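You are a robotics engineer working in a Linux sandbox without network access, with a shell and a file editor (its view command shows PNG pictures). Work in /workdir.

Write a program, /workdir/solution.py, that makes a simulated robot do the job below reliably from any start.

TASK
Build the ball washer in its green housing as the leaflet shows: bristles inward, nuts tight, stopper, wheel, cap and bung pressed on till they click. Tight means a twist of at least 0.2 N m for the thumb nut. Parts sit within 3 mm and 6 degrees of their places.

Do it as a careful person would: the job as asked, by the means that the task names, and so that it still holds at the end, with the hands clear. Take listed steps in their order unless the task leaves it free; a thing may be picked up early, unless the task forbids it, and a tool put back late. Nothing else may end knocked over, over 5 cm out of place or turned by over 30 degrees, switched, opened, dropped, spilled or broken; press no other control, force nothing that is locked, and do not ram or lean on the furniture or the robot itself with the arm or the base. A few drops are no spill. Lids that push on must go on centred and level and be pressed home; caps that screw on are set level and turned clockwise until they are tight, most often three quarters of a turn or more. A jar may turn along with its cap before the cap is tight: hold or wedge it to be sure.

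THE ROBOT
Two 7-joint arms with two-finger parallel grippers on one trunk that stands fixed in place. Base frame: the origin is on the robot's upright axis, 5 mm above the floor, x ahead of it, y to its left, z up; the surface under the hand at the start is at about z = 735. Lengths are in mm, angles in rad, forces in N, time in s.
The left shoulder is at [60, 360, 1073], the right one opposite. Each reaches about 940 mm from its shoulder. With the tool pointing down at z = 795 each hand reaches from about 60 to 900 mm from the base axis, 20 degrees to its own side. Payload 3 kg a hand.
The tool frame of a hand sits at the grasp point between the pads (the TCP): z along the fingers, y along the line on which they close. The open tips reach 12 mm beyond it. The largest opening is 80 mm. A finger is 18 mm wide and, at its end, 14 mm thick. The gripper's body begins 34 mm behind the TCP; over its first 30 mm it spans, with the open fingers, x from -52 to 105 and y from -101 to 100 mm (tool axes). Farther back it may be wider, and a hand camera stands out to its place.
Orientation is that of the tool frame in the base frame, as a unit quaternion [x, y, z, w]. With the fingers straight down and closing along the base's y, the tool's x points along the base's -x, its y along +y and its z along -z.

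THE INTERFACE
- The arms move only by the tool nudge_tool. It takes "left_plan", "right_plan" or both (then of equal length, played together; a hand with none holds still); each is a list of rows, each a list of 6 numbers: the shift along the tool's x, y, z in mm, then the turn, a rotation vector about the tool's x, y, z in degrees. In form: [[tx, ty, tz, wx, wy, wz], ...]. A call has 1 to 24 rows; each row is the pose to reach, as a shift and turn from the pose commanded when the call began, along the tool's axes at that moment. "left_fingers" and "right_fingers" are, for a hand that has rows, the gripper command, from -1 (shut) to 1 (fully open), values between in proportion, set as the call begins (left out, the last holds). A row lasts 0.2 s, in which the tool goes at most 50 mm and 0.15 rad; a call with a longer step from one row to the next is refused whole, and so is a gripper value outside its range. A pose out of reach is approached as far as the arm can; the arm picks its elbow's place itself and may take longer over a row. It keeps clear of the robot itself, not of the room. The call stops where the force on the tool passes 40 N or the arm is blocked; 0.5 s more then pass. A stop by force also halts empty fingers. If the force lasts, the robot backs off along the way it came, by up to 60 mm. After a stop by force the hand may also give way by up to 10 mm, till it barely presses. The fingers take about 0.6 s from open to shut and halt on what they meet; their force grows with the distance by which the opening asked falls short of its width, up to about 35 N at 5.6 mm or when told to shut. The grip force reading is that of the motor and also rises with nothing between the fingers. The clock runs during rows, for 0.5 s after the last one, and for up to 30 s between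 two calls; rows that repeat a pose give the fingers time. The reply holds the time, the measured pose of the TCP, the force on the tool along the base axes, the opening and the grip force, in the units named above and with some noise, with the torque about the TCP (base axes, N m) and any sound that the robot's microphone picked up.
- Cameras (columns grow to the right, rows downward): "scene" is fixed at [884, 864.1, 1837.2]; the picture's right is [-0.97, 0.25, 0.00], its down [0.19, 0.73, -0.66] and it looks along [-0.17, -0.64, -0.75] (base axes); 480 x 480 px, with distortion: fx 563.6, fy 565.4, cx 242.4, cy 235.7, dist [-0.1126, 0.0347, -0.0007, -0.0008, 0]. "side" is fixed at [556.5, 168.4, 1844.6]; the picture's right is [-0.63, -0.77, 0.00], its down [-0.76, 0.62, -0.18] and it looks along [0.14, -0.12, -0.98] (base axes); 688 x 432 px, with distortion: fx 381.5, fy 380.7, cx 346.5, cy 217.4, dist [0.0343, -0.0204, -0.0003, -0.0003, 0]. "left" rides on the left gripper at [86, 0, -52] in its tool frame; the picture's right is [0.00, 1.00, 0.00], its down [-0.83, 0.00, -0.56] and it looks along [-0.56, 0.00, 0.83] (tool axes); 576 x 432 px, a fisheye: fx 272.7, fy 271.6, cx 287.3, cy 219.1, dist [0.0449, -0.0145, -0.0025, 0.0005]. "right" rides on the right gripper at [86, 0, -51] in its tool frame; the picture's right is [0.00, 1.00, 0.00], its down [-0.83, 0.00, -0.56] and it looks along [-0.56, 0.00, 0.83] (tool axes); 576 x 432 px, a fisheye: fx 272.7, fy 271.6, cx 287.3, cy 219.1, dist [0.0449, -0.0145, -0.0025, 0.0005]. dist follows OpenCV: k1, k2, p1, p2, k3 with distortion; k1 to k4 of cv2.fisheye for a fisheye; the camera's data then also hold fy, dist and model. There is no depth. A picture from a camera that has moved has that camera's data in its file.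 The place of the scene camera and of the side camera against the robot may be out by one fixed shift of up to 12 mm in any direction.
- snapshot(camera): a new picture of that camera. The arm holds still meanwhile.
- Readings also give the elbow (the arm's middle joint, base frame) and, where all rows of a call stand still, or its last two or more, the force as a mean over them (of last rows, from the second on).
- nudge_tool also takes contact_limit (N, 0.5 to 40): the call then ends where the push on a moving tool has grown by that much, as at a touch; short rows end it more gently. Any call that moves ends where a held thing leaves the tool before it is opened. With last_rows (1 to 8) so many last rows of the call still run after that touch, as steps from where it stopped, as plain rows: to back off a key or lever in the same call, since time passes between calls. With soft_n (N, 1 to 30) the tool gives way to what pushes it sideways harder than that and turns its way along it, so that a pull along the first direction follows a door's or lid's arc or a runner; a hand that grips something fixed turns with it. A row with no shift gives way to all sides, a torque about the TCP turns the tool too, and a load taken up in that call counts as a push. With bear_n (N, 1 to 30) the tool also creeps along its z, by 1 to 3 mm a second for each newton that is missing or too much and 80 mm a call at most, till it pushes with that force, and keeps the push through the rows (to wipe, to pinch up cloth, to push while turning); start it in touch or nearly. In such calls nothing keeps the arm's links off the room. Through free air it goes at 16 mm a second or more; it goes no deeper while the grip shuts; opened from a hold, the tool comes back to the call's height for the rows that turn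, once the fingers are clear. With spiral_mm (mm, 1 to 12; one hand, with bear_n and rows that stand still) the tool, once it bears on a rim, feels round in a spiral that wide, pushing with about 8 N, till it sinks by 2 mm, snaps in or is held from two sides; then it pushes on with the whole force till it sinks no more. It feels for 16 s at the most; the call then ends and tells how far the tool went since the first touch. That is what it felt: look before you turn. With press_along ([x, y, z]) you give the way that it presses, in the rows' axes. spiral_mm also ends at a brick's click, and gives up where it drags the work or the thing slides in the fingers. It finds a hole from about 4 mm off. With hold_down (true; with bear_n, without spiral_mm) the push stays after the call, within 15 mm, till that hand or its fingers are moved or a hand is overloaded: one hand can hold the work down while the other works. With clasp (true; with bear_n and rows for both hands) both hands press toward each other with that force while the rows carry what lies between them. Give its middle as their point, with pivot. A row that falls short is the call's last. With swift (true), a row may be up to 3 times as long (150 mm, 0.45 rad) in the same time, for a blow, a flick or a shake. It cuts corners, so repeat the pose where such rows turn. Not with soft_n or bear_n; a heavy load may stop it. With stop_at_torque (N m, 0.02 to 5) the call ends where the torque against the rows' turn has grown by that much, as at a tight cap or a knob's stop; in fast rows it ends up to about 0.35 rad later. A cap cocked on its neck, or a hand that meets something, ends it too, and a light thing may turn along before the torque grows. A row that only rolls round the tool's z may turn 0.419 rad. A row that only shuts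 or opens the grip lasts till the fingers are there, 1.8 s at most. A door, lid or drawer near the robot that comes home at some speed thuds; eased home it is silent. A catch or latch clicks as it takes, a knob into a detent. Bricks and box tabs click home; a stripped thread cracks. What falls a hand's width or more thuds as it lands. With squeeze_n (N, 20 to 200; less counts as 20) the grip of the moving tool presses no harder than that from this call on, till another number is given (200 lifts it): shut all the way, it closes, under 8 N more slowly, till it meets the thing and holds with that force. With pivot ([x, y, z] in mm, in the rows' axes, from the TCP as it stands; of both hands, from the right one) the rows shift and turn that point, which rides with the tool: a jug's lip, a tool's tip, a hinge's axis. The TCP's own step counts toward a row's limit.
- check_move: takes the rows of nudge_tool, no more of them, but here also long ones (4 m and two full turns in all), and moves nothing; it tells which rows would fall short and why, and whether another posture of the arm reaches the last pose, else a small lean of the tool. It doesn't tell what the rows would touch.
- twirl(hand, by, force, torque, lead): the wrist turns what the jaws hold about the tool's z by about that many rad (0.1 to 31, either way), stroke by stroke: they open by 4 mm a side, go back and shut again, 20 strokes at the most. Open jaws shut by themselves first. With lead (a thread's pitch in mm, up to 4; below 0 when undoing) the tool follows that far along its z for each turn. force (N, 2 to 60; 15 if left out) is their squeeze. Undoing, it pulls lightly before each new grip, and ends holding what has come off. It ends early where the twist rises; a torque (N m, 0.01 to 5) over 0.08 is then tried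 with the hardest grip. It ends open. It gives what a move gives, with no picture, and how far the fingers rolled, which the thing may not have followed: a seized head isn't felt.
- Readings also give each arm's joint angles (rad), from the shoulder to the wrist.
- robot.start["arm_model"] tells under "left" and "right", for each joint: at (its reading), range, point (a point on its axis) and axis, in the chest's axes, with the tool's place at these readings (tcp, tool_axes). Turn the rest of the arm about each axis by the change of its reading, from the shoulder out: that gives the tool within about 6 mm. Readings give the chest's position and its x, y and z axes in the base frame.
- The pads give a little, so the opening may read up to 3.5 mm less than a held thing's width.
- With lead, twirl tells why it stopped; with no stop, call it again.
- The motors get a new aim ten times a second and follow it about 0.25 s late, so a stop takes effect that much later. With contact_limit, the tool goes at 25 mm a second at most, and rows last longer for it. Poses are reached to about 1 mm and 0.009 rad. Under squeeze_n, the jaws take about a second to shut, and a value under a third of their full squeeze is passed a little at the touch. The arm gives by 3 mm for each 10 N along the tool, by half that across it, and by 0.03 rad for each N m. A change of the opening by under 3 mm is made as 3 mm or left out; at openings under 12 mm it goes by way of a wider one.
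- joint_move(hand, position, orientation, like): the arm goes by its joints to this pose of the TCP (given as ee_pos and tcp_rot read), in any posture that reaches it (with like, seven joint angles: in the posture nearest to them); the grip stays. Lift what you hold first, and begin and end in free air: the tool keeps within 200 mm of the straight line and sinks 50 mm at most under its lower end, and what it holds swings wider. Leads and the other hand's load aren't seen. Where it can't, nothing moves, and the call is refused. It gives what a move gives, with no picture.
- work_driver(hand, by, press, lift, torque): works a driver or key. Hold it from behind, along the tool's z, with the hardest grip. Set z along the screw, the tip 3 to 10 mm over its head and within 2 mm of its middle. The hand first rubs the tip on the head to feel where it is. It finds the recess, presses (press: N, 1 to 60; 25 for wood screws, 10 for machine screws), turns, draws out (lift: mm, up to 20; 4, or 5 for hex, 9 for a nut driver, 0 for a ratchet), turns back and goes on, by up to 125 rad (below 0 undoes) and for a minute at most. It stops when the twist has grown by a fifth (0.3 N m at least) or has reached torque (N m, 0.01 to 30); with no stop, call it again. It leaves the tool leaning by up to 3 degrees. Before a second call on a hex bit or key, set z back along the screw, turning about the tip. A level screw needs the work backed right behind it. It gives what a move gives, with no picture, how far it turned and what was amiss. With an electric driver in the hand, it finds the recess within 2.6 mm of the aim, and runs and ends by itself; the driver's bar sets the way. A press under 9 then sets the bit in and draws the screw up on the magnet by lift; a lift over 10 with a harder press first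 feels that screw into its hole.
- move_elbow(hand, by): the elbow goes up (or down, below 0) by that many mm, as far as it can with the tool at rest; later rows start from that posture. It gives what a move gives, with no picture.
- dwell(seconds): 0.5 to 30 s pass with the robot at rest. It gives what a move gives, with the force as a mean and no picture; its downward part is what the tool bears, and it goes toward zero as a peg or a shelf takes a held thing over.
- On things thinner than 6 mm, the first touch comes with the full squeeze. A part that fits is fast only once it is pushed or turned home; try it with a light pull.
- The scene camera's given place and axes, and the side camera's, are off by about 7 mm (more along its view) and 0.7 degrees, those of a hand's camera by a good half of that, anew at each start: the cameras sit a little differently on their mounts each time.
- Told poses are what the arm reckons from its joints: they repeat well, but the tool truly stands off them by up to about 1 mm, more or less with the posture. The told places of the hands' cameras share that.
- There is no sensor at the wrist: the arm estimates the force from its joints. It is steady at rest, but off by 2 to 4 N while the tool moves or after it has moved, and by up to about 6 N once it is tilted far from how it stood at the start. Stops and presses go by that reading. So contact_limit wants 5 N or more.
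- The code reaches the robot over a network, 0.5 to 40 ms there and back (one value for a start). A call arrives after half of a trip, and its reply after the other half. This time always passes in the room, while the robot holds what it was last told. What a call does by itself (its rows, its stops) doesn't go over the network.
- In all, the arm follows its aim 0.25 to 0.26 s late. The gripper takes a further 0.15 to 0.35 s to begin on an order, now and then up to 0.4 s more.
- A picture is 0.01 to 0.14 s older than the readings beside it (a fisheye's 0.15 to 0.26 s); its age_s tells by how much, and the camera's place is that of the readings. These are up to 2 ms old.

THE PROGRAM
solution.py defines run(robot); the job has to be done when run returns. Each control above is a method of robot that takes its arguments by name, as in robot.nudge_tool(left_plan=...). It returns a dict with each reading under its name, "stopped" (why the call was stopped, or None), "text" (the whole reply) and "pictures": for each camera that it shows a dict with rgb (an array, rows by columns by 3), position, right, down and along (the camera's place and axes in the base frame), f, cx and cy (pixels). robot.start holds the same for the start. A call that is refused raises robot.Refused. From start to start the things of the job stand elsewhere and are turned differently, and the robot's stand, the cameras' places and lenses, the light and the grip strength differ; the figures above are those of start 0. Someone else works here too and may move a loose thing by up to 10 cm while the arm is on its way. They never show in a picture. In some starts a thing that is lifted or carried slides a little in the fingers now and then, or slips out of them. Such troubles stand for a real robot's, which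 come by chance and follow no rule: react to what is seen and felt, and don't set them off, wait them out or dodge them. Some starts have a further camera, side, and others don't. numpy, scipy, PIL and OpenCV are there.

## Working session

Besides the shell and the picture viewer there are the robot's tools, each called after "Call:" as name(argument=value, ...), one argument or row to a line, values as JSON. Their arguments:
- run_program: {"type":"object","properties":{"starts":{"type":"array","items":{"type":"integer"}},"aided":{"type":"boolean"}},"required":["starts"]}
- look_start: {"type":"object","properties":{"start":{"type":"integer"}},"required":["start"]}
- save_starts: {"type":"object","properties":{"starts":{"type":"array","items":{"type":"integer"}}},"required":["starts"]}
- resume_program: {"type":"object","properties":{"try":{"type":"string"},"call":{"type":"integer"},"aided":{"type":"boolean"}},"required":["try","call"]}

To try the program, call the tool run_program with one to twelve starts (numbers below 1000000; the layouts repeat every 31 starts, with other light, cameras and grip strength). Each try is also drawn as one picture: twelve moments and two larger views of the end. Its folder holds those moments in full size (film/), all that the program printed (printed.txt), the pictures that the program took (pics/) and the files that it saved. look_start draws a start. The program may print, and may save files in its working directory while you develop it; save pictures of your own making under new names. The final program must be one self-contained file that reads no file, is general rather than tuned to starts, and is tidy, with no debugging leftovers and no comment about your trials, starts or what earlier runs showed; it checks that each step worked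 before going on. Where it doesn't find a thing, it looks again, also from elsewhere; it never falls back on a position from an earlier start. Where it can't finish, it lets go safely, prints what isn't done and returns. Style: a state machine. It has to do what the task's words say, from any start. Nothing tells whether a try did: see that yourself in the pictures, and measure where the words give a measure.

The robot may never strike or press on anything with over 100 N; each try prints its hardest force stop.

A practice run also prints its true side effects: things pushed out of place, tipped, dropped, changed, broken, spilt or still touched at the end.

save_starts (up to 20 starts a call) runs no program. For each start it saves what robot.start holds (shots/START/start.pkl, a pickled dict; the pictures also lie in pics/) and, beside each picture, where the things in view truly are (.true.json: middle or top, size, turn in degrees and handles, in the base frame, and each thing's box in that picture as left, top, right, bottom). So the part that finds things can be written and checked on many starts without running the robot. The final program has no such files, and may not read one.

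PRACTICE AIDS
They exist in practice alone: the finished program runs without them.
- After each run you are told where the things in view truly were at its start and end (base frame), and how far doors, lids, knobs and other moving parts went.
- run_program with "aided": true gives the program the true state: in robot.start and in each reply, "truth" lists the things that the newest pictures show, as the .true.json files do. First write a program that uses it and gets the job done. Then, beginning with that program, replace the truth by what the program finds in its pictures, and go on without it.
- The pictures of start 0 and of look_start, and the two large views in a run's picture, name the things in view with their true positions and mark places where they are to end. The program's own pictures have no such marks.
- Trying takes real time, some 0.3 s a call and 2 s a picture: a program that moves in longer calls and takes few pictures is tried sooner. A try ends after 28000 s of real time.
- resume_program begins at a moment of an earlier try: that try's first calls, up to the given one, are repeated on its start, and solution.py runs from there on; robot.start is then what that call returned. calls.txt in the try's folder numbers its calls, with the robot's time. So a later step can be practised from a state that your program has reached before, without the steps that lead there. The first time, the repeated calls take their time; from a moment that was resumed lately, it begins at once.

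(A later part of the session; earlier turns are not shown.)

```bash
cd /workdir && cat src/30_vision.py
```

```text
# ----------------------------------------------------------------------------------------------
# Vision: shapes are fitted to the edges in the pictures of the hand cameras
# ----------------------------------------------------------------------------------------------

USUAL_WOOD = (4.8, 0.3, 0.41)


def camera_pose(picture):
    left, _, right = np.linalg.svd(np.array([picture[k] for k in ("right", "down", "along")]).T)
    return pose(picture["position"], left @ right)


def sample(image, pixels):
    """The image's values at pixels of any array shape."""
    flat = np.asarray(pixels, np.float32).reshape(-1, 2)
    count = len(flat)
    flat = np.vstack([flat, np.zeros((1024 - count % 1024, 2), np.float32)]).reshape(-1, 1024, 2)
    values = cv2.remap(image, flat, None, cv2.INTER_LINEAR)
    values = values.reshape(-1, *image.shape[2:])[:count]
    return values.reshape(*np.shape(pixels)[:-1], *image.shape[2:])


class View:
    """A picture, with the poses of its camera and of the tool that carries it."""

    def __init__(self, picture, tool, mount, width):
        self.tool, self.mount, self.width = tool, mount, width
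        self.focal = np.array([picture["f"], picture.get("fy", picture["f"])])
        self.centre = np.array([picture["cx"], picture["cy"]])
        self.lens = np.append(picture.get("dist", []), np.zeros(5))
        self.fisheye = picture.get("model") == "fisheye"
        self.rgb = cv2.GaussianBlur(np.asarray(picture["rgb"], np.float32), (0, 0), 0.7)
        self.size = np.array(self.rgb.shape[1::-1])
        level = cv2.GaussianBlur(self.rgb.mean(axis=2), (0, 0), 5)[..., None] + 35
        dx, dy = (cv2.Scharr(self.rgb, -1, *order) / (32 * level) for order in ((1, 0), (0, 1)))
        self.slopes = np.dstack([(a * b).sum(axis=2) for a, b in ((dx, dx), (dx, dy), (dy, dy))])
        self.disregarded = np.zeros(self.rgb.shape[:2], np.float32)

    @cached_property
    def hues(self):
        red, green, blue = np.moveaxis(np.log(self.rgb + 8), -1, 0)
        hues = np.dstack([(red + green + blue) / 3, red - green, green - blue])
        wood = cv2.inRange(hues, (3.8, 0.1, 0.24), (9.0, 0.55, 0.8)) > 0
        return hues - (np.median(hues[wood], axis=0) if wood.mean() > 0.03 else np.float32(USUAL_WOOD))

    @cached_property
    def speckle(self):
        """How much the picture changes in all directions at once, from 0 to 1."""
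        xx, xy, yy = np.moveaxis(cv2.GaussianBlur(self.slopes, (0, 0), 1.5), -1, 0)
        weaker = np.sqrt(np.maximum((xx + yy) / 2 - np.hypot((xx - yy) / 2, xy), 0))
        return weaker / (weaker + 0.05)

    def mask(self, colour):
        masks = [cv2.inRange(self.hues, np.float32(low), np.float32(high)) for low, high in colour]
        return cv2.blur(np.float32(np.max(masks, axis=0) / 255), (3, 3))

    @property
    def camera(self):
        return self.tool @ self.mount

    def pixels(self, local):
        """Where points of the camera's own frame lie in the picture."""
        k = self.lens
        x, y, z = np.moveaxis(local, -1, 0)
        if self.fisheye:
            out = np.hypot(x, y) + 1e-9
            angle = np.arctan2(out, z)
            scale = angle * np.polyval([*k[3::-1], 1], angle ** 2) / out
            x, y = x * scale, y * scale
        else:
            depth = np.maximum(z, 0.6 * np.hypot(x, y) + 1e-6)
            x, y = x / depth, y / depth
            square = x * x + y * y
            scale = np.polyval([k[4], k[1], k[0], 1], square) + 2 * (k[2] * y + k[3] * x)
            x, y = x * scale + k[3] * square, y * scale + k[2] * square
        return np.stack([x, y], axis=-1) * self.focal + self.centre

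    def project(self, points):
        return self.pixels(apply(inverse(self.camera), points))

    def shows(self, points, others=()):
        """Which points are in the picture, and behind neither the hand nor one of the others."""
        pixels = self.project(points)
        seen = ((pixels > 5) & (pixels < self.size - 6)).all(axis=1)
        if self.fisheye:
            seen &= norm((pixels - self.centre) / self.focal, axis=1) < IMAGE_CIRCLE
        for shape, frame in [*others, *hand_bodies(self.tool, self.width)]:
            back = inverse(frame)
            seen[seen] = ~shape.hides(apply(back, points[seen]), (back @ self.camera)[:3, 3], 0.4)
        return seen

    def outline(self, shape, frame, others=()):
        """The visible edge points of a shape: in its frame, as pixels, and their normals there."""
        eye = (inverse(frame) @ self.camera)[:3, 3]
        points, tangents = shape.outline(eye)
        seen = ~shape.hides(points, eye)
        if shape is not FINGER_MARKS:
            seen &= self.shows(apply(frame, points), others)
        pixels = self.project(apply(frame, points))
        along = self.project(apply(frame, points + tangents * 0.1)) - pixels
        length = norm(along, axis=1, keepdims=True)
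        seen &= length[:, 0] > 0.035 * self.focal[0] / norm(points - eye, axis=1)
        seen &= sample(self.disregarded, pixels) < 0.5
        return points[seen], pixels[seen], (along[seen, ::-1] * (1, -1) / length[seen])

    def disregard(self, shape, frame, others):
        """Keeps the edges of a known body from being taken for those of another."""
        _, pixels, normals = self.outline(shape, frame, others)
        along = normals[:, ::-1] * (2.5, -2.5)
        dashes = np.stack([pixels - along, pixels + along], axis=1)
        cv2.polylines(self.disregarded, list(np.int32(dashes * 16)), False, 1, 3, shift=4)

    def contrast(self, pixels, normals):
        """How much the picture looks like an edge with that normal, from 0 to 1."""
        xx, xy, yy = np.moveaxis(sample(self.slopes, pixels), -1, 0)
        u, v = np.moveaxis(normals, -1, 0)
        across = xx * u * u + 2 * xy * u * v + yy * v * v
        strength = np.sqrt(np.maximum(across - 3 * (xx + yy - across), 0))
        return strength / (strength + 0.08)

    def bristle_contrast(self, shape, frame, others):
        """How much more speckled the picture is on a shape's bristles than on the rest of it."""
        seen = (~shape.hides(shape.skin, (inverse(frame) @ self.camera)[:3, 3])
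                & self.shows(apply(frame, shape.skin), others))
        speckle = sample(self.speckle, self.project(apply(frame, shape.skin[seen])))
        return shape.bristly.any() * ((speckle - 0.4) * (shape.bristly[seen] - 0.5)).sum() / (seen.sum() + 10)

    def edges_near(self, pixels, normals, reach):
        """The likeliest edge along each normal: its offset and its weight."""
        steps = np.arange(-reach - 1, reach + 1.1, 0.5)
        profile = self.contrast(pixels[:, None] + normals[:, None] * steps[:, None], normals[:, None])
        profile = cv2.GaussianBlur(profile / (1 - profile), (5, 1), 1.0)
        before, here, after = profile[:, :-2], profile[:, 1:-1], profile[:, 2:]
        quality = np.where((here >= before) & (here > after) & (here > 0.2), here / (1 + here), 0)
        best = np.argmax(quality * np.exp(-0.5 * (steps[1:-1] / (0.7 * reach)) ** 2), axis=1)
        before, here, after, quality = (values[np.arange(len(best)), best]
                                        for values in (before, here, after, quality))
        fraction = np.clip((after - before) / (4 * here - 2 * (before + after) + 1e-9), -0.5, 0.5)
        return steps[best + 1] + 0.5 * fraction, quality


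class Match:
    """Edge points of a shape, paired with the edges found near them in one view."""

    def __init__(self, view, shape, frame, others, reach):
        self.view = view
        self.points, pixels, self.normals = view.outline(shape, frame, others)
        self.offsets = self.weights = np.zeros(0)
        if len(pixels):
            self.offsets, self.weights = view.edges_near(pixels, self.normals, reach)
        self.found = pixels + self.normals * self.offsets[:, None]

    def errors(self, frame_in_camera):
        pixels = self.view.pixels(apply(frame_in_camera, self.points))
        return ((pixels - self.found) * self.normals).sum(axis=1)

    def agreeing(self):
        return (self.weights > 0.22) & (np.abs(self.offsets) < 1.1)


def robust_step(errors, weights, state, spread, tolerance):
    """One Gauss-Newton step that discounts errors over the tolerance (pixels) and keeps each
    number of the state within about its spread of zero."""
    now = errors(state)
    slopes = np.array([(errors(state + step) - now) / 1e-3 for step in np.eye(len(state)) * 1e-3]).T
    prior = np.diag(1 / np.square(spread))
    change = np.zeros(len(state))
    for scale in (2, 1.5, 1, 1, 1):
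        trust = weights / (1 + ((now + slopes @ change) / (scale * tolerance)) ** 2) ** 2
        weighted = slopes.T * trust
        change = -np.linalg.solve(weighted @ slopes + prior, weighted @ now + prior @ state)
    return state + change


def refine(sights, spread, reaches):
    """The state at which the shapes lie on their edges, and the matches that it rests on.

    sights(state) lists view, shape, its frame, and the bodies that may hide it."""
    state = np.zeros(len(spread))
    for reach in reaches:
        matches = [Match(*sight, reach) for sight in sights(state)]

        def errors(trial):
            return np.concatenate([match.errors(inverse(view.camera) @ frame)
                                   for match, (view, _, frame, _) in zip(matches, sights(trial))])

        weights = np.concatenate([match.weights for match in matches])
        state = robust_step(errors, weights, state, spread, max(0.7, reach / 3))
    return state


def borne_out(views, shape, frame, others):
    """For each visible edge point of a shape, whether the picture shows an edge there."""
    return np.concatenate([Match(view, shape, frame, others, 2).agreeing() for view in views])


def support(views, shape, frame, others=()):
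    agreeing = borne_out(views, shape, frame, others)
    return agreeing.sum() / (len(agreeing) + 10)


def fit(views, shape, frame, spread, reaches=(4, 3, 2, 2), others=(), about=None):
    """The frame that fits best; it may shift along and turn about the axes of `about`.

    It holds for the arm of the first view; the other arm may stand a little off that one."""
    about = frame if about is None else about
    within = inverse(about) @ frame
    foreign = [view.mount is not views[0].mount for view in views]

    def sights(state):
        placed = about @ pose(state[:3], turn(state[3:6])) @ within
        return [(view, shape, shifted(placed, state[6:]) if off else placed, others) for view, off in zip(views, foreign)]

    return sights(refine(sights, np.maximum([*spread, *[1.5] * 3 * any(foreign)], 1e-3), reaches))[0][2]


def fit_free(views, kind, frame, others, reaches=(4, 3, 2, 2)):
    """The frame of a part that may lie at any slant."""
    return fit(views, kind.shape, frame, (3, 3, 3, 8, 8, 0 if kind.round else 8), reaches, others,
               about=frame @ pose(kind.shape.middle))


def lattice(reach, step, heights=(0,)):
    line = np.arange(-np.ceil(reach / step), np.ceil(reach / step) + 1) * step
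    return np.stack(np.meshgrid(line, line, heights), axis=-1).reshape(-1, 3)


def edge_scores(view, shape, frame, shifts, others=()):
    """How well a shape lies on edges after each of many small shifts."""
    points, _, normals = view.outline(shape, frame, others)
    if len(points) < 12:
        return np.zeros(len(shifts))
    some = slice(None, None, len(points) // 80 + 1)
    pixels = view.project(apply(frame, points[some]) + shifts[:, None])
    return view.contrast(pixels, normals[some]).mean(axis=1) * len(points) / (len(points) + 10)


def best_shift(views, shape, frames, shifts, others=()):
    """The best of the frames after the best of the shifts, and its score."""
    scores = np.mean([[edge_scores(view, shape, frame, shifts, others) for frame in frames]
                      for view in views], axis=0)
    which, shift = np.unravel_index(np.argmax(scores), scores.shape)
    return shifted(frames[which], shifts[shift]), scores.max()


def colour_guesses(views, kind, middle, reach, count):
    """The places about a middle at which the views show most of a kind's colour."""
    size = norm(kind.inside[:, :2], axis=1).max()
    places = middle + lattice(reach, 4 if size < 90 else 8)
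    yaws = kind.yaws if size > 20 else (0,)
    total, weight = np.zeros((len(yaws), len(places))), np.full(len(places), 0.2)
    for view in views:
        mask, tops = view.mask(kind.colour), places + kind.inside.mean(axis=0)
        shown = view.shows(tops)
        nearness = np.minimum(1, (300 / norm(tops[shown] - view.camera[:3, 3], axis=1)) ** 3)
        weight[shown] += nearness
        for row, yaw in zip(total, yaws):
            for points, worth in ((kind.inside, 1.0), (kind.outside, -0.8)):
                pixels = view.project(places[shown, None] + apply(upright(0, yaw), points))
                row[shown] += worth * nearness * sample(mask, pixels).mean(axis=1)
    scores, guesses = total.max(axis=0) / weight, []
    while len(guesses) < count and scores.max() > 0.2:
        best = np.argmax(scores)
        guesses.append((upright(places[best], yaws[np.argmax(total[:, best])]), scores[best]))
        scores[norm(places - places[best], axis=1) < 14 + size / 2] = 0
    return guesses


def nearest_views(views, point, count=3):
    showing = [view for view in views if view.shows(point[None])[0]]
    return sorted(showing, key=lambda view: norm(view.camera[:3, 3] - point))[:count]


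def pin_down(views, kind, guess, others=(), reach=8.0, turns=(0,)):
    """The frame of a thing that stands or lies near a guess, and its support."""
    frames = [guess @ upright(0, angle) for angle in turns]
    frame, _ = best_shift(views, kind.shape, frames, lattice(reach, 1.3), others)
    frame = fit(views, kind.shape, frame, (3, 3, 0.1, 0, 0, 0 if kind.round else 3), others=others,
                about=pose(apply(frame, kind.shape.middle)))
    return frame, support(views, kind.shape, frame, others)


def find(views, kind, middle, reach, others=(), count=1):
    """The frames of the things of a kind that stand within a reach of a middle, the surest first."""
    turns = (0,) if kind.round else (-6, -4, -2, 0, 2, 4, 6) if kind is COVER else kind.yaws
    found = []
    for guess, colour in colour_guesses(views, kind, middle, reach, count + 5):
        near = nearest_views(views, apply(guess, kind.inside.mean(axis=0)))
        frame, share = pin_down(near, kind, guess, others, turns=turns)
        found.append((share + 0.5 * colour, share, frame))
    found.sort(key=lambda entry: -entry[0])
    find.last = found
    frames = []
    for score, share, frame in found:
        if share > 0.4 and score > 0.7 and all(norm((frame - other)[:3, 3]) > 20 for other in frames):
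            frames.append(frame)
    return frames[:count]


def tint(view, kind, frame):  #dev
    return float(sample(view.mask(kind.colour), view.project(apply(frame, kind.inside))).mean())  #dev


def seen_at(views, kind, frame, others):
    """Whether a part that its mate guides is at a frame, and not higher or askew."""
    found, _ = best_shift(views, kind.shape, [frame], lattice(0.5, 0.5, np.arange(-3, 16)), others)
    found = fit(views, kind.shape, found, (0.15, 0.15, 3, 1, 1, 0 if kind.round else 1), others=others)
    note("verify", (found - frame)[:3, 3], tilt_of(found), support(views, kind.shape, found, others))  #dev
    return (support(views, kind.shape, found, others) > 0.42 and tilt_of(found) < 3
            and norm((found - frame)[:3, 3]) < 2.8)


def swung(views, shape, frame, tool, others=()):
    """Of the frames to which a held part may have swung and slid, the one that lies best on edges."""
    pivot, closing = apply(tool, UP * 6), tool[:3, 1]
    frames = [moved(frame, np.append((0, 0, 0), angle * closing), pivot) for angle in range(-90, 91, 4)]
    slides = (lattice(18, 1.3) + (0, 9, 0)) @ tool[:3, [0, 2, 1]].T
    return best_shift(views, shape, frames, slides, others)[0]


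def seen_hold(view, kind, hold):
    """The hold as the hand's own camera sees it; the part may have slid or swung between the pads."""
    shape, tool = kind.shape, view.tool
    expected, closing = tool @ inverse(hold.tool), tool[:3, 1]

    def fitted(start, play, doubt):
        frame = fit([view], shape, start, (0.15, 0.3, 0.3, 0.3, play, 0.5), (6, 4, 3, 2, 2), about=tool)
        share = support([view], shape, frame)
        seen_hold.last += (share,)  #dev
        return (share - doubt) * (not doubt or share > 0.3 + doubt), frame

    seen_hold.last = ()  #dev
    slides = np.outer(np.arange(-4, 14, 0.4), unit(closing * closing[2] - UP))
    found = [fitted(expected, 0.2, 0), fitted(best_shift([view], shape, [expected], slides)[0], 0.2, 0.1)]
    if max(merit for merit, _ in found) < 0.3:
        found.append(fitted(swung([view], shape, expected, tool), 2, 0.2))
    return replace(hold, tool=inverse(max(found, key=lambda entry: entry[0])[1]) @ tool)


def finger_sights(views):
    return [(view, FINGER_MARKS, view.tool @ frame, ())
            for view in views for frame in finger_frames(view.width)]


def calibrate(views, guess):
    """The camera's true mount and the housing's frame, from views of it and of the own fingers."""
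    shifts = lattice(13, 1.0, np.arange(-13, 13.1))
    scores = sum(edge_scores(view, shape, frame, -shifts @ view.tool[:3, :3].T)
                 for view, shape, frame, _ in finger_sights(views[:3]))
    mount = shifted(views[0].mount, shifts[np.argmax(scores)])

    def sights(state):
        for view in views:
            view.mount = moved(mount, state[6:], np.zeros(3))
        frame = moved(rough, state[:6], rough[:3, 3])
        return [(view, HOUSING, frame, ()) for view in views] + finger_sights(views)

    rough = guess
    sights(np.zeros(12))
    rough, _ = best_shift(views, RIM, [guess], lattice(40, 2.5, np.arange(-40, 41, 4)))
    rough, _ = best_shift(views, HOUSING, [upright(rough[:3, 3], yaw) for yaw in BODY.yaws],
                          lattice(1.5, 1.5))
    housing = sights(refine(sights, (9, 9, 9, 0.01, 0.01, 3, 2, 2, 2, 0.8, 0.8, 0.8),
                            (7, 6, 5, 4, 3, 2, 2)))[0][2]
    return views[0].mount, housing
```

```bash
cd /workdir && cat src/40_arm.py src/50_plan.py
```

```text
# ----------------------------------------------------------------------------------------------
# The arms
# ----------------------------------------------------------------------------------------------

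SHOULDER = np.array([60.0, -360.0, 1073.0])     # the right one
UPPER_ARM, FOREARM, FOREARM_CRANK = 326.6, 392.8, 12.1
WRIST_OFFSET, HAND_LENGTH = 88.0, 207.0
WRIST_SKIN = np.array([(along, aside, -58 if along < 20 else -35) for along in range(-160, 41, 12)
                       for aside in range(-96, 97, 12)], float)
EASY_JOINTS = [0.0, -0.1, 0.0, 2.25, 0.0, 1.0, 0.0]
LEAST_SPAN, MOST_STRETCH = 240.0, 715.0     # from the shoulder to the wrist
MOST_ROWS = 24


class Trouble(Exception):
    """A step has not worked."""


class Blocked(Trouble):
    """Something is in the way of the hand."""


class Arm:
    def __init__(self, robot, name):
        self.robot, self.name = robot, name
        self.sense = 1 if name == "right" else -1
        self.shoulder = SHOULDER * (1, self.sense, 1)
        self.load = 0.0             # the width of what it carries
        self.clicked = False
        self.read(robot.start)
        camera = camera_pose(robot.snapshot(camera=name)["pictures"][name])
        tool = pose(self.tool[:3, 3], camera[:3, :3] @ CAMERA_AXES.T)
        self.mount = self.told_mount = inverse(tool) @ camera
        self.rest = pose((400, -500 * self.sense, 1040), attitude(180, 0))

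    def read(self, reply):
        own = {key.partition("_")[2]: value for key, value in reply.items()
               if key.startswith(self.name + "_")}
        self.tool = pose(own["ee_pos"], Rotation.from_quat(own["tcp_rot"]).as_matrix())
        self.width = own["width"]
        self.force = np.array(own["contact_force"])
        self.elbow = np.array(own["elbow"])
        self.fell_short = "out of reach" in reply["text"]
        self.stopped = bool(reply["stopped"]) or self.fell_short
        self.clicked |= any(sound in str(reply.get("heard")) for sound in ("snap", "click"))
        self.news = [line[:90] for line in reply["text"].split("\n") if not line.startswith(("left", "right", "chest", "clock"))]  #dev

    def look(self):
        picture = self.robot.snapshot(camera=self.name)["pictures"][self.name]
        return View(picture, camera_pose(picture) @ inverse(self.told_mount), self.mount, self.width)

    def bearing(self, point):
        return heading(point - self.shoulder)

    def distance(self, point):
        return norm((point - self.shoulder)[:2])

    @property
    def down(self):
        return (-self.tool[2, :3]).tolist()

    def posture(self, tools):
        """Wrist, forearm and wrist hinge for a stack of tool poses, with the elbow up."""
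        along = tools[:, :3, 2]
        forearm = flange = tools[:, :3, 3] - HAND_LENGTH * along - self.shoulder
        aside = unit(np.cross(UP, flange))
        for _ in range(4):
            hinge = np.cross(unit(forearm), along)
            hinge = hinge * np.sign(dot(hinge, aside))[:, None] + 0.15 * aside
            wrist = flange - WRIST_OFFSET * unit(np.cross(along, hinge))
            stretch = norm(wrist, axis=1, keepdims=True)
            dip = np.radians(FOREARM_CRANK) + np.arccos(np.minimum(
                1, (FOREARM ** 2 + stretch ** 2 - UPPER_ARM ** 2) / (2 * FOREARM * stretch)))
            forearm = np.cos(dip) * unit(wrist) + np.sin(dip) * unit(np.cross(aside, wrist))
        return wrist + self.shoulder, forearm, unit(hinge)

    def strain(self, tools):
        """How awkward each of a stack of tool poses is; infinite where it is out of reach."""
        wrist, forearm, hinge = self.posture(tools)
        across, closing, along = np.moveaxis(tools[:, :3, :3], -1, 0)
        out = np.cross(along, hinge)
        stretch = norm(wrist - self.shoulder, axis=1)
        roll = np.degrees(np.arctan2(dot(closing, out), -dot(across, out)))
        roll = np.abs(wrap(self.sense * roll + 45))
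        bend = np.degrees(np.arctan2(dot(forearm, out), dot(forearm, along)))
        skew = np.degrees(np.abs(dot(along, unit(np.cross(UP, wrist - self.shoulder)))))
        strain = (0.002 * roll + 0.03 * skew + 0.06 * np.maximum(0, stretch - 695)
                  + 0.05 * np.maximum(0, roll - 135) + 0.04 * np.maximum(0, 10 - bend))
        return np.where((stretch > LEAST_SPAN) & (stretch < MOST_STRETCH) & (roll < 165) & (bend > -24)
                        & (skew < 25) & (along[:, 2] < -0.6), strain, np.inf)

    def within_reach(self, tool):
        """The pose, moved toward or away from the shoulder as far as the arm needs."""
        wrist = self.posture(tool[None])[0][0] - self.shoulder
        span = np.clip(norm(wrist[:2]), LEAST_SPAN, np.sqrt(MOST_STRETCH ** 2 - wrist[2] ** 2))
        return shifted(tool, polar(span - norm(wrist[:2]), heading(wrist)))

    def skin(self, tool):
        """Points on the hand, without its fingers, and under the wrist and forearm."""
        wrist, forearm, hinge = self.posture(tool[None])
        return np.vstack([apply(tool, HAND_SKIN),
                          wrist + WRIST_SKIN @ np.vstack([forearm, hinge, UP])])

    def lean_and_facing(self, tool):
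        """The lean as a rotation vector, and the facing within the wrist's range."""
        lean = swing(-UP, tool[:3, 2])
        middle = self.bearing(tool[:3, 3]) - 135 * self.sense
        return np.append(lean, middle + wrap(heading(turn(-lean) @ tool[:3, 0]) - middle))

    def way(self, start, end, stride=42.0):
        """The poses, one a row, from one pose to another."""
        first, last = self.lean_and_facing(start), self.lean_and_facing(end)
        shift, change = end[:3, 3] - start[:3, 3], last - first
        count = int(max(norm(shift) / stride, norm(change) / 7.5)) + 1
        poses = []
        for share in np.arange(1, count + 1) / count:
            *lean, facing = first + change * share
            poses.append(pose(start[:3, 3] + shift * share, turn(lean) @ attitude(facing, 0)))
        return poses

    def follow(self, poses, opening=None, start=None, **options):
        """Runs through the poses, one a row; tells whether it came to the end."""
        if opening is not None:
            options[self.name + "_fingers"] = float(np.clip(opening / 40 - 1, -1, 1))
        start = self.tool if start is None else start
        for first in range(0, len(poses), MOST_ROWS):
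            steps = [inverse(start) @ target for target in poses[first:first + MOST_ROWS]]
            rows = [np.append(step[:3, 3], turn_vector(step)).tolist() for step in steps]
            self.read(self.robot.nudge_tool(**{self.name + "_plan": rows}, **options))
            if self.width < self.load - 4:
                raise Trouble("it slipped out of the fingers")
            if self.stopped:
                return False
            start = start @ steps[-1]
        return True

    def move(self, *targets, stride=42.0, rest=1, **options):
        poses = [self.tool]
        for target in targets:
            poses += self.way(poses[-1], target, stride)
        return self.follow(poses[1:] + poses[-1:] * rest, **options)

    def settle(self, target, **options):
        """Moves through free air, and makes up for what the arm falls short."""
        for _ in range(3):
            if not self.move(target, rest=2, **options):
                raise Blocked(f"the {self.name} hand met something")
            miss = inverse(target) @ self.tool
            if norm(miss[:3, 3]) < 0.45 and norm(turn_vector(miss)) < 0.3:
                break

    def set_fingers(self, opening):
        self.follow([self.tool], opening)

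    def grip(self, width):
        self.set_fingers(0)
        if abs(self.width + 1 - width) > 4:
            raise Trouble(f"the fingers shut to {self.width:.0f} mm, not {width:.0f}")
        self.load = self.width

    def ease_off(self):
        """Takes most of the load off a tool that presses down."""
        self.move(raised(self.tool, max(0, self.force[2] - 2) / 2.3))

    def let_go(self, opening):
        self.load = 0.0
        self.set_fingers(opening)

    def push(self, force, rows=10, **options):
        """Presses straight down with a force."""
        self.follow([self.tool] * rows, bear_n=force, press_along=self.down, **options)

    def lift_elbow(self):
        """Brings the elbow back up where it has swung out to one side."""
        line = unit(self.posture(self.tool[None])[0][0] - self.shoulder)
        out = np.cross(np.cross(line, self.elbow - self.shoulder), line)
        highest = norm(out) * norm(line[:2])
        if out[2] < 0.92 * highest:
            self.read(self.robot.move_elbow(hand=self.name, by=float(highest - out[2])))

    def unwind(self):
        """Goes by the joints to an easy posture, from one in which it is stuck."""
        self.move(raised(self.tool, 50))
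        self.read(self.robot.joint_move(
            hand=self.name, position=self.rest[:3, 3].tolist(), like=EASY_JOINTS,
            orientation=Rotation.from_matrix(self.rest[:3, :3]).as_quat().tolist()))

    def aimed(self, point, distance, facing, lean):
        """The tool's pose with the camera looking at a point."""
        camera = pose(0, attitude(facing, lean)) @ self.mount
        return pose(point - apply(camera, UP * distance), attitude(facing, lean))

    def over(self, point, distance):
        """A pose in reach from which the camera looks down on a point."""
        bearing, far = self.bearing(point), self.distance(point)
        return self.aimed(point - polar(max(0, far - 880), bearing), distance,
                          bearing - 10 * self.sense, np.interp(far, (500, 750), (8, 26)))

    def round(self, point, distance):
        """Three such poses, with the camera on different sides."""
        bearing = self.bearing(point)
        nearer = point - polar(max(0, self.distance(point) - 780), bearing)
        return [self.aimed(nearer, distance, bearing + 180, -8),
                self.aimed(nearer, distance, bearing - 90 * self.sense, 10), self.over(point, distance)]


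# ----------------------------------------------------------------------------------------------
# Planning: which arm takes a part, and how
# ----------------------------------------------------------------------------------------------

LEFTWARD = np.array([0.0, 1.0, 0.0])
ROLLS = np.array([turn(LEFTWARD * angle) for angle in range(0, 360, 15)])
SPINS = np.array([upright(0, yaw) for yaw in FACINGS])
HANDOVER_COST, MOST_HANDOVERS = 6.0, 3


class Relief:
    """A map of how high things stand on the table, each widened by a margin."""
    CORNER, CELLS, SCALE = np.array([50.0, -1100.0]), (4400, 2500), 2.0

    def __init__(self, bodies, table, margin):
        self.table = table
        self.tenths = np.zeros(self.CELLS, np.uint16)
        patches = []
        for shape, frame in bodies:
            if tilt_of(frame) > 3:
                patches += [(point[2], [point, point], 3, False) for point in apply(frame, shape.skin)]
                continue
            for x, y, radius, bore, _, top in shape.tubes:
                middle = (radius + bore) / 2 if bore > 20 else 0
                patches.append((frame[2, 3] + top, apply(frame, spots(middle, 0, 60) + (x, y, 0)),
                                radius - middle, False))
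            for corners, top in shape.plans:
                patches.append((frame[2, 3] + top, apply(frame, np.pad(corners, ((0, 0), (0, 1)))), 0, True))
        for top, line, girth, filled in sorted(patches, key=lambda patch: patch[0]):
            cells = np.int32((np.array(line)[:, :2] - self.CORNER) * self.SCALE * 16)
            value = max(0.0, 10 * (top - table))
            thickness = max(1, int(2 * (girth + margin) * self.SCALE))
            cv2.polylines(self.tenths, [cells], True, value, thickness, shift=4)
            if filled:
                cv2.fillConvexPoly(self.tenths, cells, value, shift=4)

    def above(self, points):
        """How high each of the points is over what stands under it."""
        column, row = np.moveaxis(np.int32((points[..., :2] - self.CORNER) * self.SCALE + 0.5), -1, 0)
        heights = self.tenths[row.clip(0, self.CELLS[0] - 1), column.clip(0, self.CELLS[1] - 1)]
        return points[..., 2] - heights / 10 - self.table

    def room(self, points):
        """How far the points could sink."""
        return self.above(points).min()

    def openness(self, point):
        """How high a point is, on the whole, over what stands round it."""
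        return self.above(point + np.vstack([spots(radius, 0, 16) for radius in (15, 30, 45, 60, 100)])).mean()


class Site:
    """The room that a hand has round one part."""

    def __init__(self, kind, frame, bodies, table):
        self.kind, self.frame, self.table = kind, frame, table
        self.frames = frame @ SPINS[:None if kind.round else 1]     # all the same to the part
        self.for_fingers = [Relief(bodies, table, margin) for margin in (0, 2)]
        self.for_hand = [Relief([*bodies, (kind.shape, frame)], table, margin) for margin in (4, 12)]

    def lack(self, arm, tool, opening):
        """How much higher the hand has to stay, and how cramped it is there."""
        fingers = np.vstack([apply(tool @ frame, FINGER_SKIN) for frame in finger_frames(opening)])
        skin = arm.skin(tool)
        must = max(0.0, 0.8 - self.for_fingers[0].room(fingers), 3 - self.for_hand[0].room(skin))
        wishes = np.array([-self.for_fingers[1].room(fingers), 8 - self.for_hand[1].room(skin)])
        return must, 0.1 * (must + np.clip(wishes - must, 0, 10).sum())

    def costs(self, arm, hold, slack, frames):
        """How bad a hold is at each of the frames: infinite where it is out of reach, or where the
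        hand has to stay higher than the slack."""
        tools = frames @ hold.tool
        costs = hold.cost + np.maximum(arm.strain(tools), arm.strain(pose(UP * 100) @ tools))
        for index in np.flatnonzero(np.isfinite(costs)):
            must, cramp = self.lack(arm, tools[index], hold.opening)
            costs[index] += np.inf if must > slack else cramp + (0 if slack > 3 else 0.5 * must)
        return costs

    def takes(self, arms, holds, slack, skews=(0,)):
        """The best take for each arm and hold that has one, with the first of the skews that will do."""
        takes = []
        for arm, hold in itertools.product(arms, holds):
            for skew in skews:
                costs = self.costs(arm, hold.askew(skew), slack, self.frames)
                if np.isfinite(costs.min()):
                    takes.append(Take(costs.min(), arm, hold, self.frames[np.argmin(costs)], skew))
                    break
        return takes

    def is_easy(self, arms):
        return any(take.cost < 8 for take in self.takes(arms, self.kind.usable_holds, 0))

    def touch(self, arms, way=(0, 0, 0)):
        """The best take with shut fingertips on the part that has room all along a way, or None."""
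        skin = apply(self.frame, self.kind.shape.skin)
        spot = 0.4 * skin.mean(axis=0) + 0.6 * skin[skin @ way >= np.quantile(skin @ way, 0.9)].mean(axis=0)
        top = spot - UP * Relief([(self.kind.shape, self.frame)], self.table, 8).above(spot)
        for hold in from_above(0, 0, margin=0, leans=sorted(LEANS, key=abs)):
            hold.tool = shifted(hold.tool, -apply(hold.tool, (0, 0, TIP)) * (1, 1, 0))
            for arm in sorted(arms, key=lambda arm: arm.distance(top)):
                costs = sum(self.costs(arm, hold, 0, pose(point) @ SPINS) for point in spaced(top, top + way, 25))
                if np.isfinite(costs.min()):
                    return Take(costs.min(), arm, hold, pose(top) @ SPINS[np.argmin(costs)])
        return None


@dataclass
class Take:
    """An arm that holds a part at a frame."""
    cost: float
    arm: Arm = None
    hold: Hold = None
    frame: np.ndarray = None
    skew: float = 0.0

    @property
    def tool(self):
        return self.frame @ self.hold.askew(self.skew).tool

    @property
    def opening(self):
        return self.hold.askew(self.skew).opening

    def behind(self, distance):
        return self.tool @ pose(-distance * UP)

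    def above(self, kind, room):
        """The tool's pose with its fingertips that far over the part, ready to come down round it."""
        closing = self.tool[:3, 1]
        tips = apply(self.tool, [(side * PAD_HALF, 0, TIP) for side in (1, -1)])
        rise = apply(self.frame, kind.shape.skin)[:, 2].max() + room - tips[:, 2].min()
        return shifted(self.tool, rise * unit(UP - closing * closing[2]))


def cheapest(routes):
    """The cheapest of some routes, each a list of takes; empty if there is none."""
    return min(routes, key=route_cost, default=[])


def route_cost(route):
    return sum(take.cost for take in route) if route else 100.0


def meeting_strain(arm, axes):
    """How awkward each of a stack of tool axes is between the arms, pointing at the other hand."""
    across, _, along = np.moveaxis(axes * [[1], [arm.sense], [1]], -1, 0)
    level = across + across[:, 2:] / (1.001 - along[:, 2:]) * (along - UP)
    twist = np.abs(wrap(heading(level.T) - 215))
    return np.where((twist < 96) & (along[:, 2] < 0.1) & (np.abs(along[:, 0] - 0.2) < 0.33),
                    twist / 100 + np.abs(along[:, 0] - 0.1) + along[:, 2], np.inf)


def handover(kind, giver, arm, hold):
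    """The two takes with which the giver and another arm hold a part between them, if there are any."""
    for held in giver.hold.spun[:None if kind.round else 1]:
        given, taken = held.tool[:3, :3], hold.tool[:3, :3]
        if given[:, 2] @ taken[:, 2] < 0.1:
            axes = ROLLS @ turn(swing(unit(taken[:, 2] - given[:, 2]), arm.sense * LEFTWARD))
            costs = meeting_strain(giver.arm, axes @ given) + meeting_strain(arm, axes @ taken)
            if np.isfinite(costs.min()) and not (hold.sweeps(held.skin, 2) or held.sweeps(hold.skin, 2)):
                frame = pose(0, axes[np.argmin(costs)])
                return [Take(HANDOVER_COST + costs.min(), giver.arm, held, frame), Take(hold.cost, arm, hold, frame)]
    return []


def direct_route(routes, places):
    return cheapest([*route, place] for route in routes for place in places
                    if place.arm is route[-1].arm and place.hold is route[-1].hold)


def passed_on(kind, routes, takers):
    """For each arm and hold, the cheapest of the routes that a handover can lengthen to it."""
    routes, longer = sorted(routes, key=route_cost), []
    for arm, hold in takers:
        for route in routes:
            if route[-1].arm is not arm and (takes := handover(kind, route[-1], arm, hold)):
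                longer.append(route + takes)
                break
    return longer


def best_route(part, arms, picks, places):
    """The takes from one of the picks to one of the places, with as few handovers as will do."""
    kind, routes = part.kind, [[pick] for pick in picks]
    route = direct_route(routes, places)
    for earlier in range(MOST_HANDOVERS):
        if not route and places:
            if earlier:
                routes = passed_on(kind, routes, itertools.product(arms, part.holds()))
            route = direct_route(passed_on(kind, routes, [(place.arm, place.hold) for place in places]), places)
    return route


def best_stroke(site, arms):
    """The take at which the best clockwise stroke on a nut begins, and the stroke's angle."""
    best, angle = Take(np.inf), 0.0
    for arm, hold in itertools.product(arms, NUT.holds):
        costs = site.costs(arm, hold, 0, site.frames)
        for first, count in itertools.product(range(len(costs)), range(4, 22)):
            cost = costs[np.arange(first, first - count, -1)].max() + 25 / count
            if cost < best.cost:
                best, angle = Take(cost, arm, hold, site.frames[first]), FACINGS[count - 1]
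    return best, angle
```

```bash
cd /workdir && cat src/55_fallen.py src/60_bench.py
```

```text
# ----------------------------------------------------------------------------------------------
# Finding a part that has fallen, and may lie in any position
# ----------------------------------------------------------------------------------------------

FLIPS = [(0, 0, 0), (180, 0, 0), (0, 180, 0), (0, 0, 180)]
LIKELY, SURE = 0.45, 0.6    # merits of what is probably the part, and of what surely is


def on_edges(views, kind, frames, others=()):
    return best_shift(views, kind.shape, frames, lattice(3, 1.5, (-3, -1.5, 0, 1.5, 3)), others)


@dataclass
class Sighting:
    """A frame fitted to the views, how well they bear it out, and how many edge points it explains."""
    frame: np.ndarray
    merit: float
    edges: int


def look_alikes(views, kind, frame, others):
    """The sightings near a frame and near those turned end for end."""
    shape = kind.shape
    for flip in FLIPS[:2 if kind.round else 4]:
        variant, _ = on_edges(views, kind, [frame @ pose(shape.middle, turn(flip)) @ pose(-shape.middle)], others)
        variant = fit_free(views, kind, variant, others, (6, 4, 3, 2, 2))
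        bristles = np.mean([view.bristle_contrast(shape, variant, others) for view in views])
        yield Sighting(variant, support(views, shape, variant, others) + bristles,
                       borne_out(views, shape, variant, others).sum())


def likeliest(kind, sightings):
    """The sighting with most merit, or one in the same place that explains clearly more edges."""
    best = max(sightings, key=lambda seen: seen.merit)
    return max((seen for seen in sightings if norm(apply(seen.frame - best.frame, kind.shape.middle)) < 8),
               key=lambda seen: seen.merit + 0.6 * np.log(1 + seen.edges))


def checked_frame(views, kind, frame, tool, others):
    """The frame of a held part, which may have swung between the pads or been taken for a look-alike."""
    sightings = []
    for start, trust in ((frame, 0.15), (swung(views, kind.shape, frame, tool, others), 0.1)):
        unflipped, *flipped = look_alikes(views, kind, start, others)
        sightings += [replace(unflipped, merit=unflipped.merit + trust), *flipped]
    checked_frame.last = [round(float(seen.merit), 2) for seen in sightings]; checked_frame.all = sightings  #dev
    return likeliest(kind, sightings).frame


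class Trace:
    """What one view says for and against a part, drawn on the plane of the table."""
    STEP = 2.0

    def __init__(self, view, kind, middle, reach, bench):
        points = middle + lattice(reach, self.STEP)
        self.eye, self.corner = view.camera[:3, 3], points[0]
        pixels = view.project(points)
        own, ground = (sample(view.mask(colour), pixels) for colour in (kind.colour, WOOD + GREEN))
        values = np.maximum(0.4 - 1.4 * ground, 2 * own - 1)
        for other, frame in bench.known():
            if norm((frame[:3, 3] - middle)[:2]) < reach + 150 or other is LEAFLET:
                back = inverse(frame)
                behind = other.shape.hides(apply(back, points), apply(back, self.eye), 1.5)
                behind &= (own < 0.5) | (sample(view.mask(other.colour), pixels) > 0.5)
                values[behind] = np.minimum(values[behind], -0.1)
        side = int(np.sqrt(len(points)))
        values, unseen = np.float32(values).reshape(side, side), ~view.shows(points).reshape(side, side)
        patch = cv2.getStructuringElement(cv2.MORPH_ELLIPSE, (int(2.5 * kind.shape.size / self.STEP) | 1,) * 2)
        foreign, own = (cv2.morphologyEx(np.uint8((values > level) | unseen), cv2.MORPH_OPEN, patch) > 0
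                        for level in (-0.3, 0.5))
        values[own | foreign & (values < 0.5)] = -0.5       # patches that are too large to be the part
        values[unseen] = 0
        self.map = cv2.GaussianBlur(values, (0, 0), 0.7)

    def cast(self, points):
        rays = points - self.eye
        return self.eye[:2] + rays[..., :2] * ((self.corner[2] - self.eye[2]) / rays[..., 2:])

    def at(self, shadows):
        return sample(self.map, (shadows - self.corner[:2]) / self.STEP)

    def filled(self, clouds):
        """For clouds of points: how well each lies within the trace, and how much of it it covers."""
        shadows = self.cast(clouds)
        x, y = np.moveaxis(shadows - shadows.mean(axis=-2, keepdims=True), -1, 0) * (self.eye - clouds)[..., 2]
        return self.at(shadows).mean(axis=-1), np.sqrt(dot(x, x) * dot(y, y) - dot(x, y) ** 2)


class Hunt:
    """The search for one part in a few views of one place."""

    def __init__(self, views, part, middle, reach, bench):
        self.views, self.reach, self.bench = views, reach, bench
        self.kind = kind = part.kind
        self.middle = np.append(middle[:2], bench.table)
        self.size = kind.shape.size
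        self.traces = [Trace(view, kind, self.middle, reach + self.size + 60, bench) for view in views]
        self.relief = Relief(bench.bodies(), bench.table, 0.0)
        self.haunts = [frame for frame in bench.haunts(part) if norm((frame[:3, 3] - middle)[:2]) < reach + self.size]
        self.random = np.random.default_rng(0)
        self.points = self.random.permutation(kind.shape.skin)[:100] - kind.shape.middle
        self.coloured = (self.points + kind.shape.middle)[:, 2] < kind.coloured
        for view, (shape, frame) in itertools.product(views, bench.bodies()):
            view.disregard(shape, frame, [body for body in bench.around(frame) if body[1] is not frame])
        self.starts = self.haunts + (self.nudged(part.frame) if part.taken_at is None else [])

    def nudged(self, frame):
        """Of the frames a little shifted or tilted from one, those that lie best on edges."""
        found = [best_shift(self.views, self.kind.shape, [frame @ pose(0, turn(lean))], lattice(20, 1.6),
                            self.bench.around(frame))
                 for lean in ((0, 0, 0), *spots(8, 0, 8), *spots(15, 0, 14))]
        return [frame for frame, _ in sorted(found, key=lambda entry: -entry[1])[:8]]

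    def misfit(self, frame):
        """How badly the part would rest at a frame: buried in other things, or high over them."""
        cloud = apply(frame, self.points + self.kind.shape.middle)
        buried = cloud[:, 2] < self.bench.table - 3
        for shape, place in self.bench.bodies():
            if shape not in (RACK_SLOT, TRAY) and norm((place - frame)[:3, 3]) < 2 * (shape.size + self.size):
                buried |= shape.contains(apply(inverse(place), cloud), 2.5)
        return buried.mean() + 0.01 * max(0, self.relief.room(cloud) - 8)

    def leads(self, count):
        """The points at which all views show something of the part's colour."""
        feet = self.middle + lattice(self.reach, 4)
        points = (feet - UP * self.relief.above(feet)[:, None])[:, None] + UP * [[6], [16], [28]]
        scores = np.mean([trace.at(trace.cast(points + aside)) for trace in self.traces for aside in spots(5, 0, 5)], axis=0)
        leads = []
        while len(leads) < count and scores.max() > 0.1:
            leads.append(points.reshape(-1, 3)[np.argmax(scores)])
            scores[norm((feet - leads[-1])[:, :2], axis=1) < 15 + self.size] = 0
        return leads

    def cover(self, clouds):
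        """How well clouds of points fill the traces, and rest on what is under them."""
        within, area = np.moveaxis([trace.filled(clouds[:, self.coloured]) for trace in self.traces], 1, 0)
        gap = self.relief.above(clouds)
        return ((within + 0.6 * np.log(area)).mean(axis=0) - (gap < -2).mean(axis=-1)
                - 0.02 * np.abs(np.maximum(gap.min(axis=-1), -10)))

    def swarm(self, lead):
        """Frames near a lead that cover the traces well: many random ones settle, and the worst drop out."""
        turns = Rotation.random(2000, self.random).as_matrix()
        places = (lead - turns @ self.points[self.coloured].mean(axis=0)
                  + self.random.normal(size=(len(turns), 3)) * self.size * (0.4, 0.4, 0.15))
        scores = np.full(len(turns), -np.inf)
        for spread in np.geomspace(0.3, 0.02, 120):
            steps = self.random.normal(size=(2, len(turns), 3)) * spread
            new_turns, new_places = Rotation.from_rotvec(steps[0]).as_matrix() @ turns, places + steps[1] * self.size / 2
            new_scores = self.cover(self.points @ new_turns.transpose(0, 2, 1) + new_places[:, None])
            better = new_scores > scores + 0.012 * (new_places - places)[:, 2]
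            turns[better], places[better], scores[better] = new_turns[better], new_places[better], new_scores[better]
            kept = np.argsort(-scores)[:max(200, int(0.95 * len(turns)))]
            turns, places, scores = turns[kept], places[kept], scores[kept]
        return [pose(place - axes @ self.kind.shape.middle, axes) for axes, place in zip(turns, places)]

    def likely(self, frames):
        """Those frames that lie best on edges, and differ in their slant."""
        chosen = []
        for frame, _ in sorted((on_edges(self.views, self.kind, [frame]) for frame in frames), key=lambda entry: -entry[1]):
            if all(np.abs(dot(frame.T[:3], other.T[:3]))[2 * self.kind.round:].min() < 0.97 for other in chosen):
                chosen.append(frame)
        return chosen[:8]

    def variants(self, frame):
        """The sightings of a frame's look-alikes, with their colour and their place weighed in."""
        others = self.bench.around(frame)
        for seen in look_alikes(self.views, self.kind, frame, others):
            cloud = apply(seen.frame, self.points[self.coloured] + self.kind.shape.middle)
            colour = np.concatenate([trace.at(trace.cast(cloud))[view.shows(cloud, others)]
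                                     for view, trace in zip(self.views, self.traces)])
            seen.merit *= 1 + 0.5 * colour.sum() / (len(cloud) * len(self.views))
            expected = any(self.kind.alike(seen.frame, haunt) for haunt in self.haunts)
            seen.merit += 0.2 if expected else -self.misfit(seen.frame)
            if (self.kind is RING and tilt_of(seen.frame) > 90) or self.bench.has_one(self.kind, seen.frame):
                seen.merit = -1.0
            yield seen

    def best(self, lead):
        """The likeliest way for the part to stand or lie near a lead."""
        frames = self.likely(self.swarm(lead))
        for height in {lead[2] - self.relief.above(lead), self.bench.table + self.kind.stands}:
            frames += find(self.views, self.kind, np.append(lead[:2], height), self.size + 10)
        frames += [frame for frame in self.starts if norm((frame[:3, 3] - lead)[:2]) < self.size + 20]
        found = [seen for frame in frames for seen in self.variants(frame)]
        for seen in sorted(found, key=lambda seen: -seen.merit)[:3]:
            found += self.variants(seen.frame)
        self.found = found  #dev
        seen = likeliest(self.kind, found)
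        frame = seen.frame
        if tilt_of(frame) * self.size < 110:
            frame = moved(frame, np.append((0, 0, 0), swing(frame[:3, 2], UP)), apply(frame, self.kind.shape.middle))
        sunk = -np.quantile(self.relief.above(apply(frame, self.kind.shape.skin)), 0.05)
        return replace(seen, frame=raised(frame, 0.7 * sunk if 0 < sunk < 3.5 else 0))

    def promising(self):
        """The middles of what may be the part, the likeliest first."""
        found = [*map(self.best, self.leads(4)), *(seen for frame in self.starts for seen in self.variants(frame))]
        found.sort(key=lambda seen: -seen.merit)
        return [apply(seen.frame, self.kind.shape.middle) for seen in found if seen.merit > 0.8 * LIKELY]


# ----------------------------------------------------------------------------------------------
# What is known of the things on the table
# ----------------------------------------------------------------------------------------------

TRAY_HOLES = {BUSH: (0, -47), GROOVE_BRUSH: (50, -40), POST: (50, 35)}      # from the cap's hole
HOLDER_HEIGHT = Shape(300.0).tube(900, 0, 18, edges="")                     # hides the feet of what stands in one


def places_beside(housing, sense):
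    """Points to look at, on the right (sense 1) or left (-1) half of the table."""
    return apply(upright(housing[:3, 3], heading(housing[:3, 3])),
                 [(x, y * sense, 0) for x, y in ((-110, -190), (50, -250), (20, -400), (-90, -290))])


@dataclass(eq=False)
class Part:
    kind: Kind
    frame: np.ndarray
    lost: bool = False              # it has not been seen since it was at that frame
    taken_at: np.ndarray = None
    seat: np.ndarray = None         # set once it is built in
    turns: float = 0.0              # how far a nut has been screwed on
    done: bool = False
    shunned: tuple = ()             # holds with which a hand did not get at it

    def holds(self, spare=True):
        return [hold for hold in (self.kind.usable_holds if spare else self.kind.holds)
                if all(map(hold.differs, self.shunned))]


class Bench:
    def __init__(self, housing):
        self.housing = housing
        self.table = housing[2, 3]
        self.fixtures = [(HOUSING, housing)]
        self.leaflet = []
        self.parts = []

    def known(self, without=None):
        return self.leaflet + [(part.kind, part.frame) for part in self.parts if part is not without and not part.lost]

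    def bodies(self, without=None):
        return self.fixtures + [(kind.shape, frame) for kind, frame in self.known(without)]

    def around(self, frame, without=None):
        """The bodies that may hide something at a frame."""
        return [(shape, place) for shape, place in self.bodies(without)
                if shape is not LEAFLET.shape and norm((place - frame)[:2, 3]) < 210]

    def site(self, part, frame):
        return Site(part.kind, frame, self.bodies(part), self.table)

    def all_of(self, kind):
        return [part for part in self.parts if part.kind is kind]

    def free_seats(self, kind):
        return [seat for seat in STEPS[kind] if all(part.seat is not seat for part in self.parts)]

    def undone(self):
        return [kind for kind in STEPS if not all(part.done for part in self.all_of(kind))]

    def build_in(self, part, seat):
        part.frame, part.seat, part.lost, part.done = self.housing @ seat, seat, False, part.kind is not NUT

    def note_if_seated(self, part):
        """A part that needs neither pressing nor screwing may have slid into its place by itself."""
        for seat in [] if part.kind.proud else self.free_seats(part.kind):
            if part.kind.alike(part.frame, self.housing @ seat):
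                self.build_in(part, seat)

    def has_one(self, kind, frame):
        """Whether a part of that kind is known to be there already."""
        return any(other is kind and norm(apply(frame - place, kind.shape.middle)) < 11 for other, place in self.known())

    def haunts(self, part):
        """The frames at which a lost part is likelier to be than at any other."""
        seats = [self.housing @ raised(seat, part.kind.proud) for seat in self.free_seats(part.kind)]
        return [frame for frame in (part.frame, part.taken_at, *seats) if frame is not None]

    def meeting_point(self):
        x, y = self.housing[:2, 3] - polar(140, heading(self.housing[:3, 3]))[:2]
        return np.array([min(x, 610), np.clip(y, -120, 120), self.table + 250])

    def vacant_places(self, part):
        """Points of the table among those where parts were laid out, the most open first."""
        feet = [np.append((other.frame if other.taken_at is None else other.taken_at)[:2, 3], self.table)
                for other in self.parts]
        places = [(first + second) / 2 for first, second in itertools.combinations_with_replacement(feet, 2)]
        return sorted(places, key=Relief(self.bodies(part), self.table, 0).openness, reverse=True)[:40:4]

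    def way_out(self, part):
        """The least shift that brings a part out from under what juts from the tub."""
        relief, skin = Relief(self.bodies(part), self.table, 1.5), apply(part.frame, part.kind.shape.skin)
        x, y, z = skin.mean(axis=0) - self.housing[:3, 3]
        lengths = range(0, 30, 3) if 78 < np.hypot(x, y) < 128 and z < 40 else ()
        ways = (way for length in lengths for way in spots(length, 0, 16) if relief.room(skin + way) > -15)
        return next(ways, np.zeros(3))

    def free_ways(self, part):
        """The shifts by which a part could be drawn; first those that touch least and end on open ground."""
        relief, skin = Relief(self.bodies(part), self.table, 0), apply(part.frame, part.kind.shape.skin)

        def overlap(way):
            shares = (relief.above(skin + spaced(0 * way, way, 5)[:, None]) < -2).mean(axis=1)
            return shares.max() - shares[0]

        ways = [way for length in (20, 45, 80) for way in spots(length, 0, 16) if overlap(way) < 0.15]
        return sorted(ways, key=lambda way: 200 * overlap(way) + 0.05 * norm(way) - relief.openness(skin.mean(axis=0) + way))

    def take_stock(self, views):
        """Finds the leaflet, the holders and the parts; what isn't found counts as lost."""
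        behind = self.housing[:3, 3] + polar(260, heading(self.housing[:3, 3]))
        self.leaflet = [(LEAFLET, frame) for frame, _ in colour_guesses(views, LEAFLET, behind, 200, 1)]
        for again, (kind, seats) in itertools.product((False, True), STEPS.items()):
            if len(self.all_of(kind)) < len(seats) and kind not in TRAY_HOLES:
                self.parts = [part for part in self.parts if part.kind is not kind]
                others = [(HOLDER_HEIGHT, self.housing)] * bool(kind.stands) + self.bodies() * again
                frames = find(views, kind, self.housing[:3, 3] + UP * kind.stands, 600, others, len(seats))
                self.parts += [Part(kind, frame) for frame in frames]
        self.find_rack()
        self.find_tray(views)
        self.parts += [Part(kind, self.housing, lost=True)
                       for kind, seats in STEPS.items() for _ in seats[len(self.all_of(kind)):]]

    def find_rack(self):
        brushes = self.all_of(STIFF_BRUSH) + self.all_of(SOFT_BRUSH)
        if len(brushes) > 2:
            feet = sorted((part.frame[:3, 3] for part in brushes), key=lambda foot: foot[1])
            yaw = heading(feet[-1] - feet[0]) - 90
            for part in brushes:
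                part.frame = upright(part.frame[:3, 3], yaw)
                self.fixtures.append((RACK_SLOT, raised(part.frame, -part.kind.stands)))

    def find_tray(self, views):
        for cap, bung in zip(self.all_of(CAP), self.all_of(BUNG)):
            tray = upright((*cap.frame[:2, 3], self.table), heading((bung.frame - cap.frame)[:3, 3]) - 90)
            self.fixtures.append((TRAY, tray))
            for kind, hole in TRAY_HOLES.items():
                guess = tray @ pose((*hole, kind.stands))
                frame, share = pin_down(nearest_views(views, guess[:3, 3]), kind, guess, [(TRAY, tray)])
                self.parts.append(Part(kind, frame, lost=share < 0.35))
```

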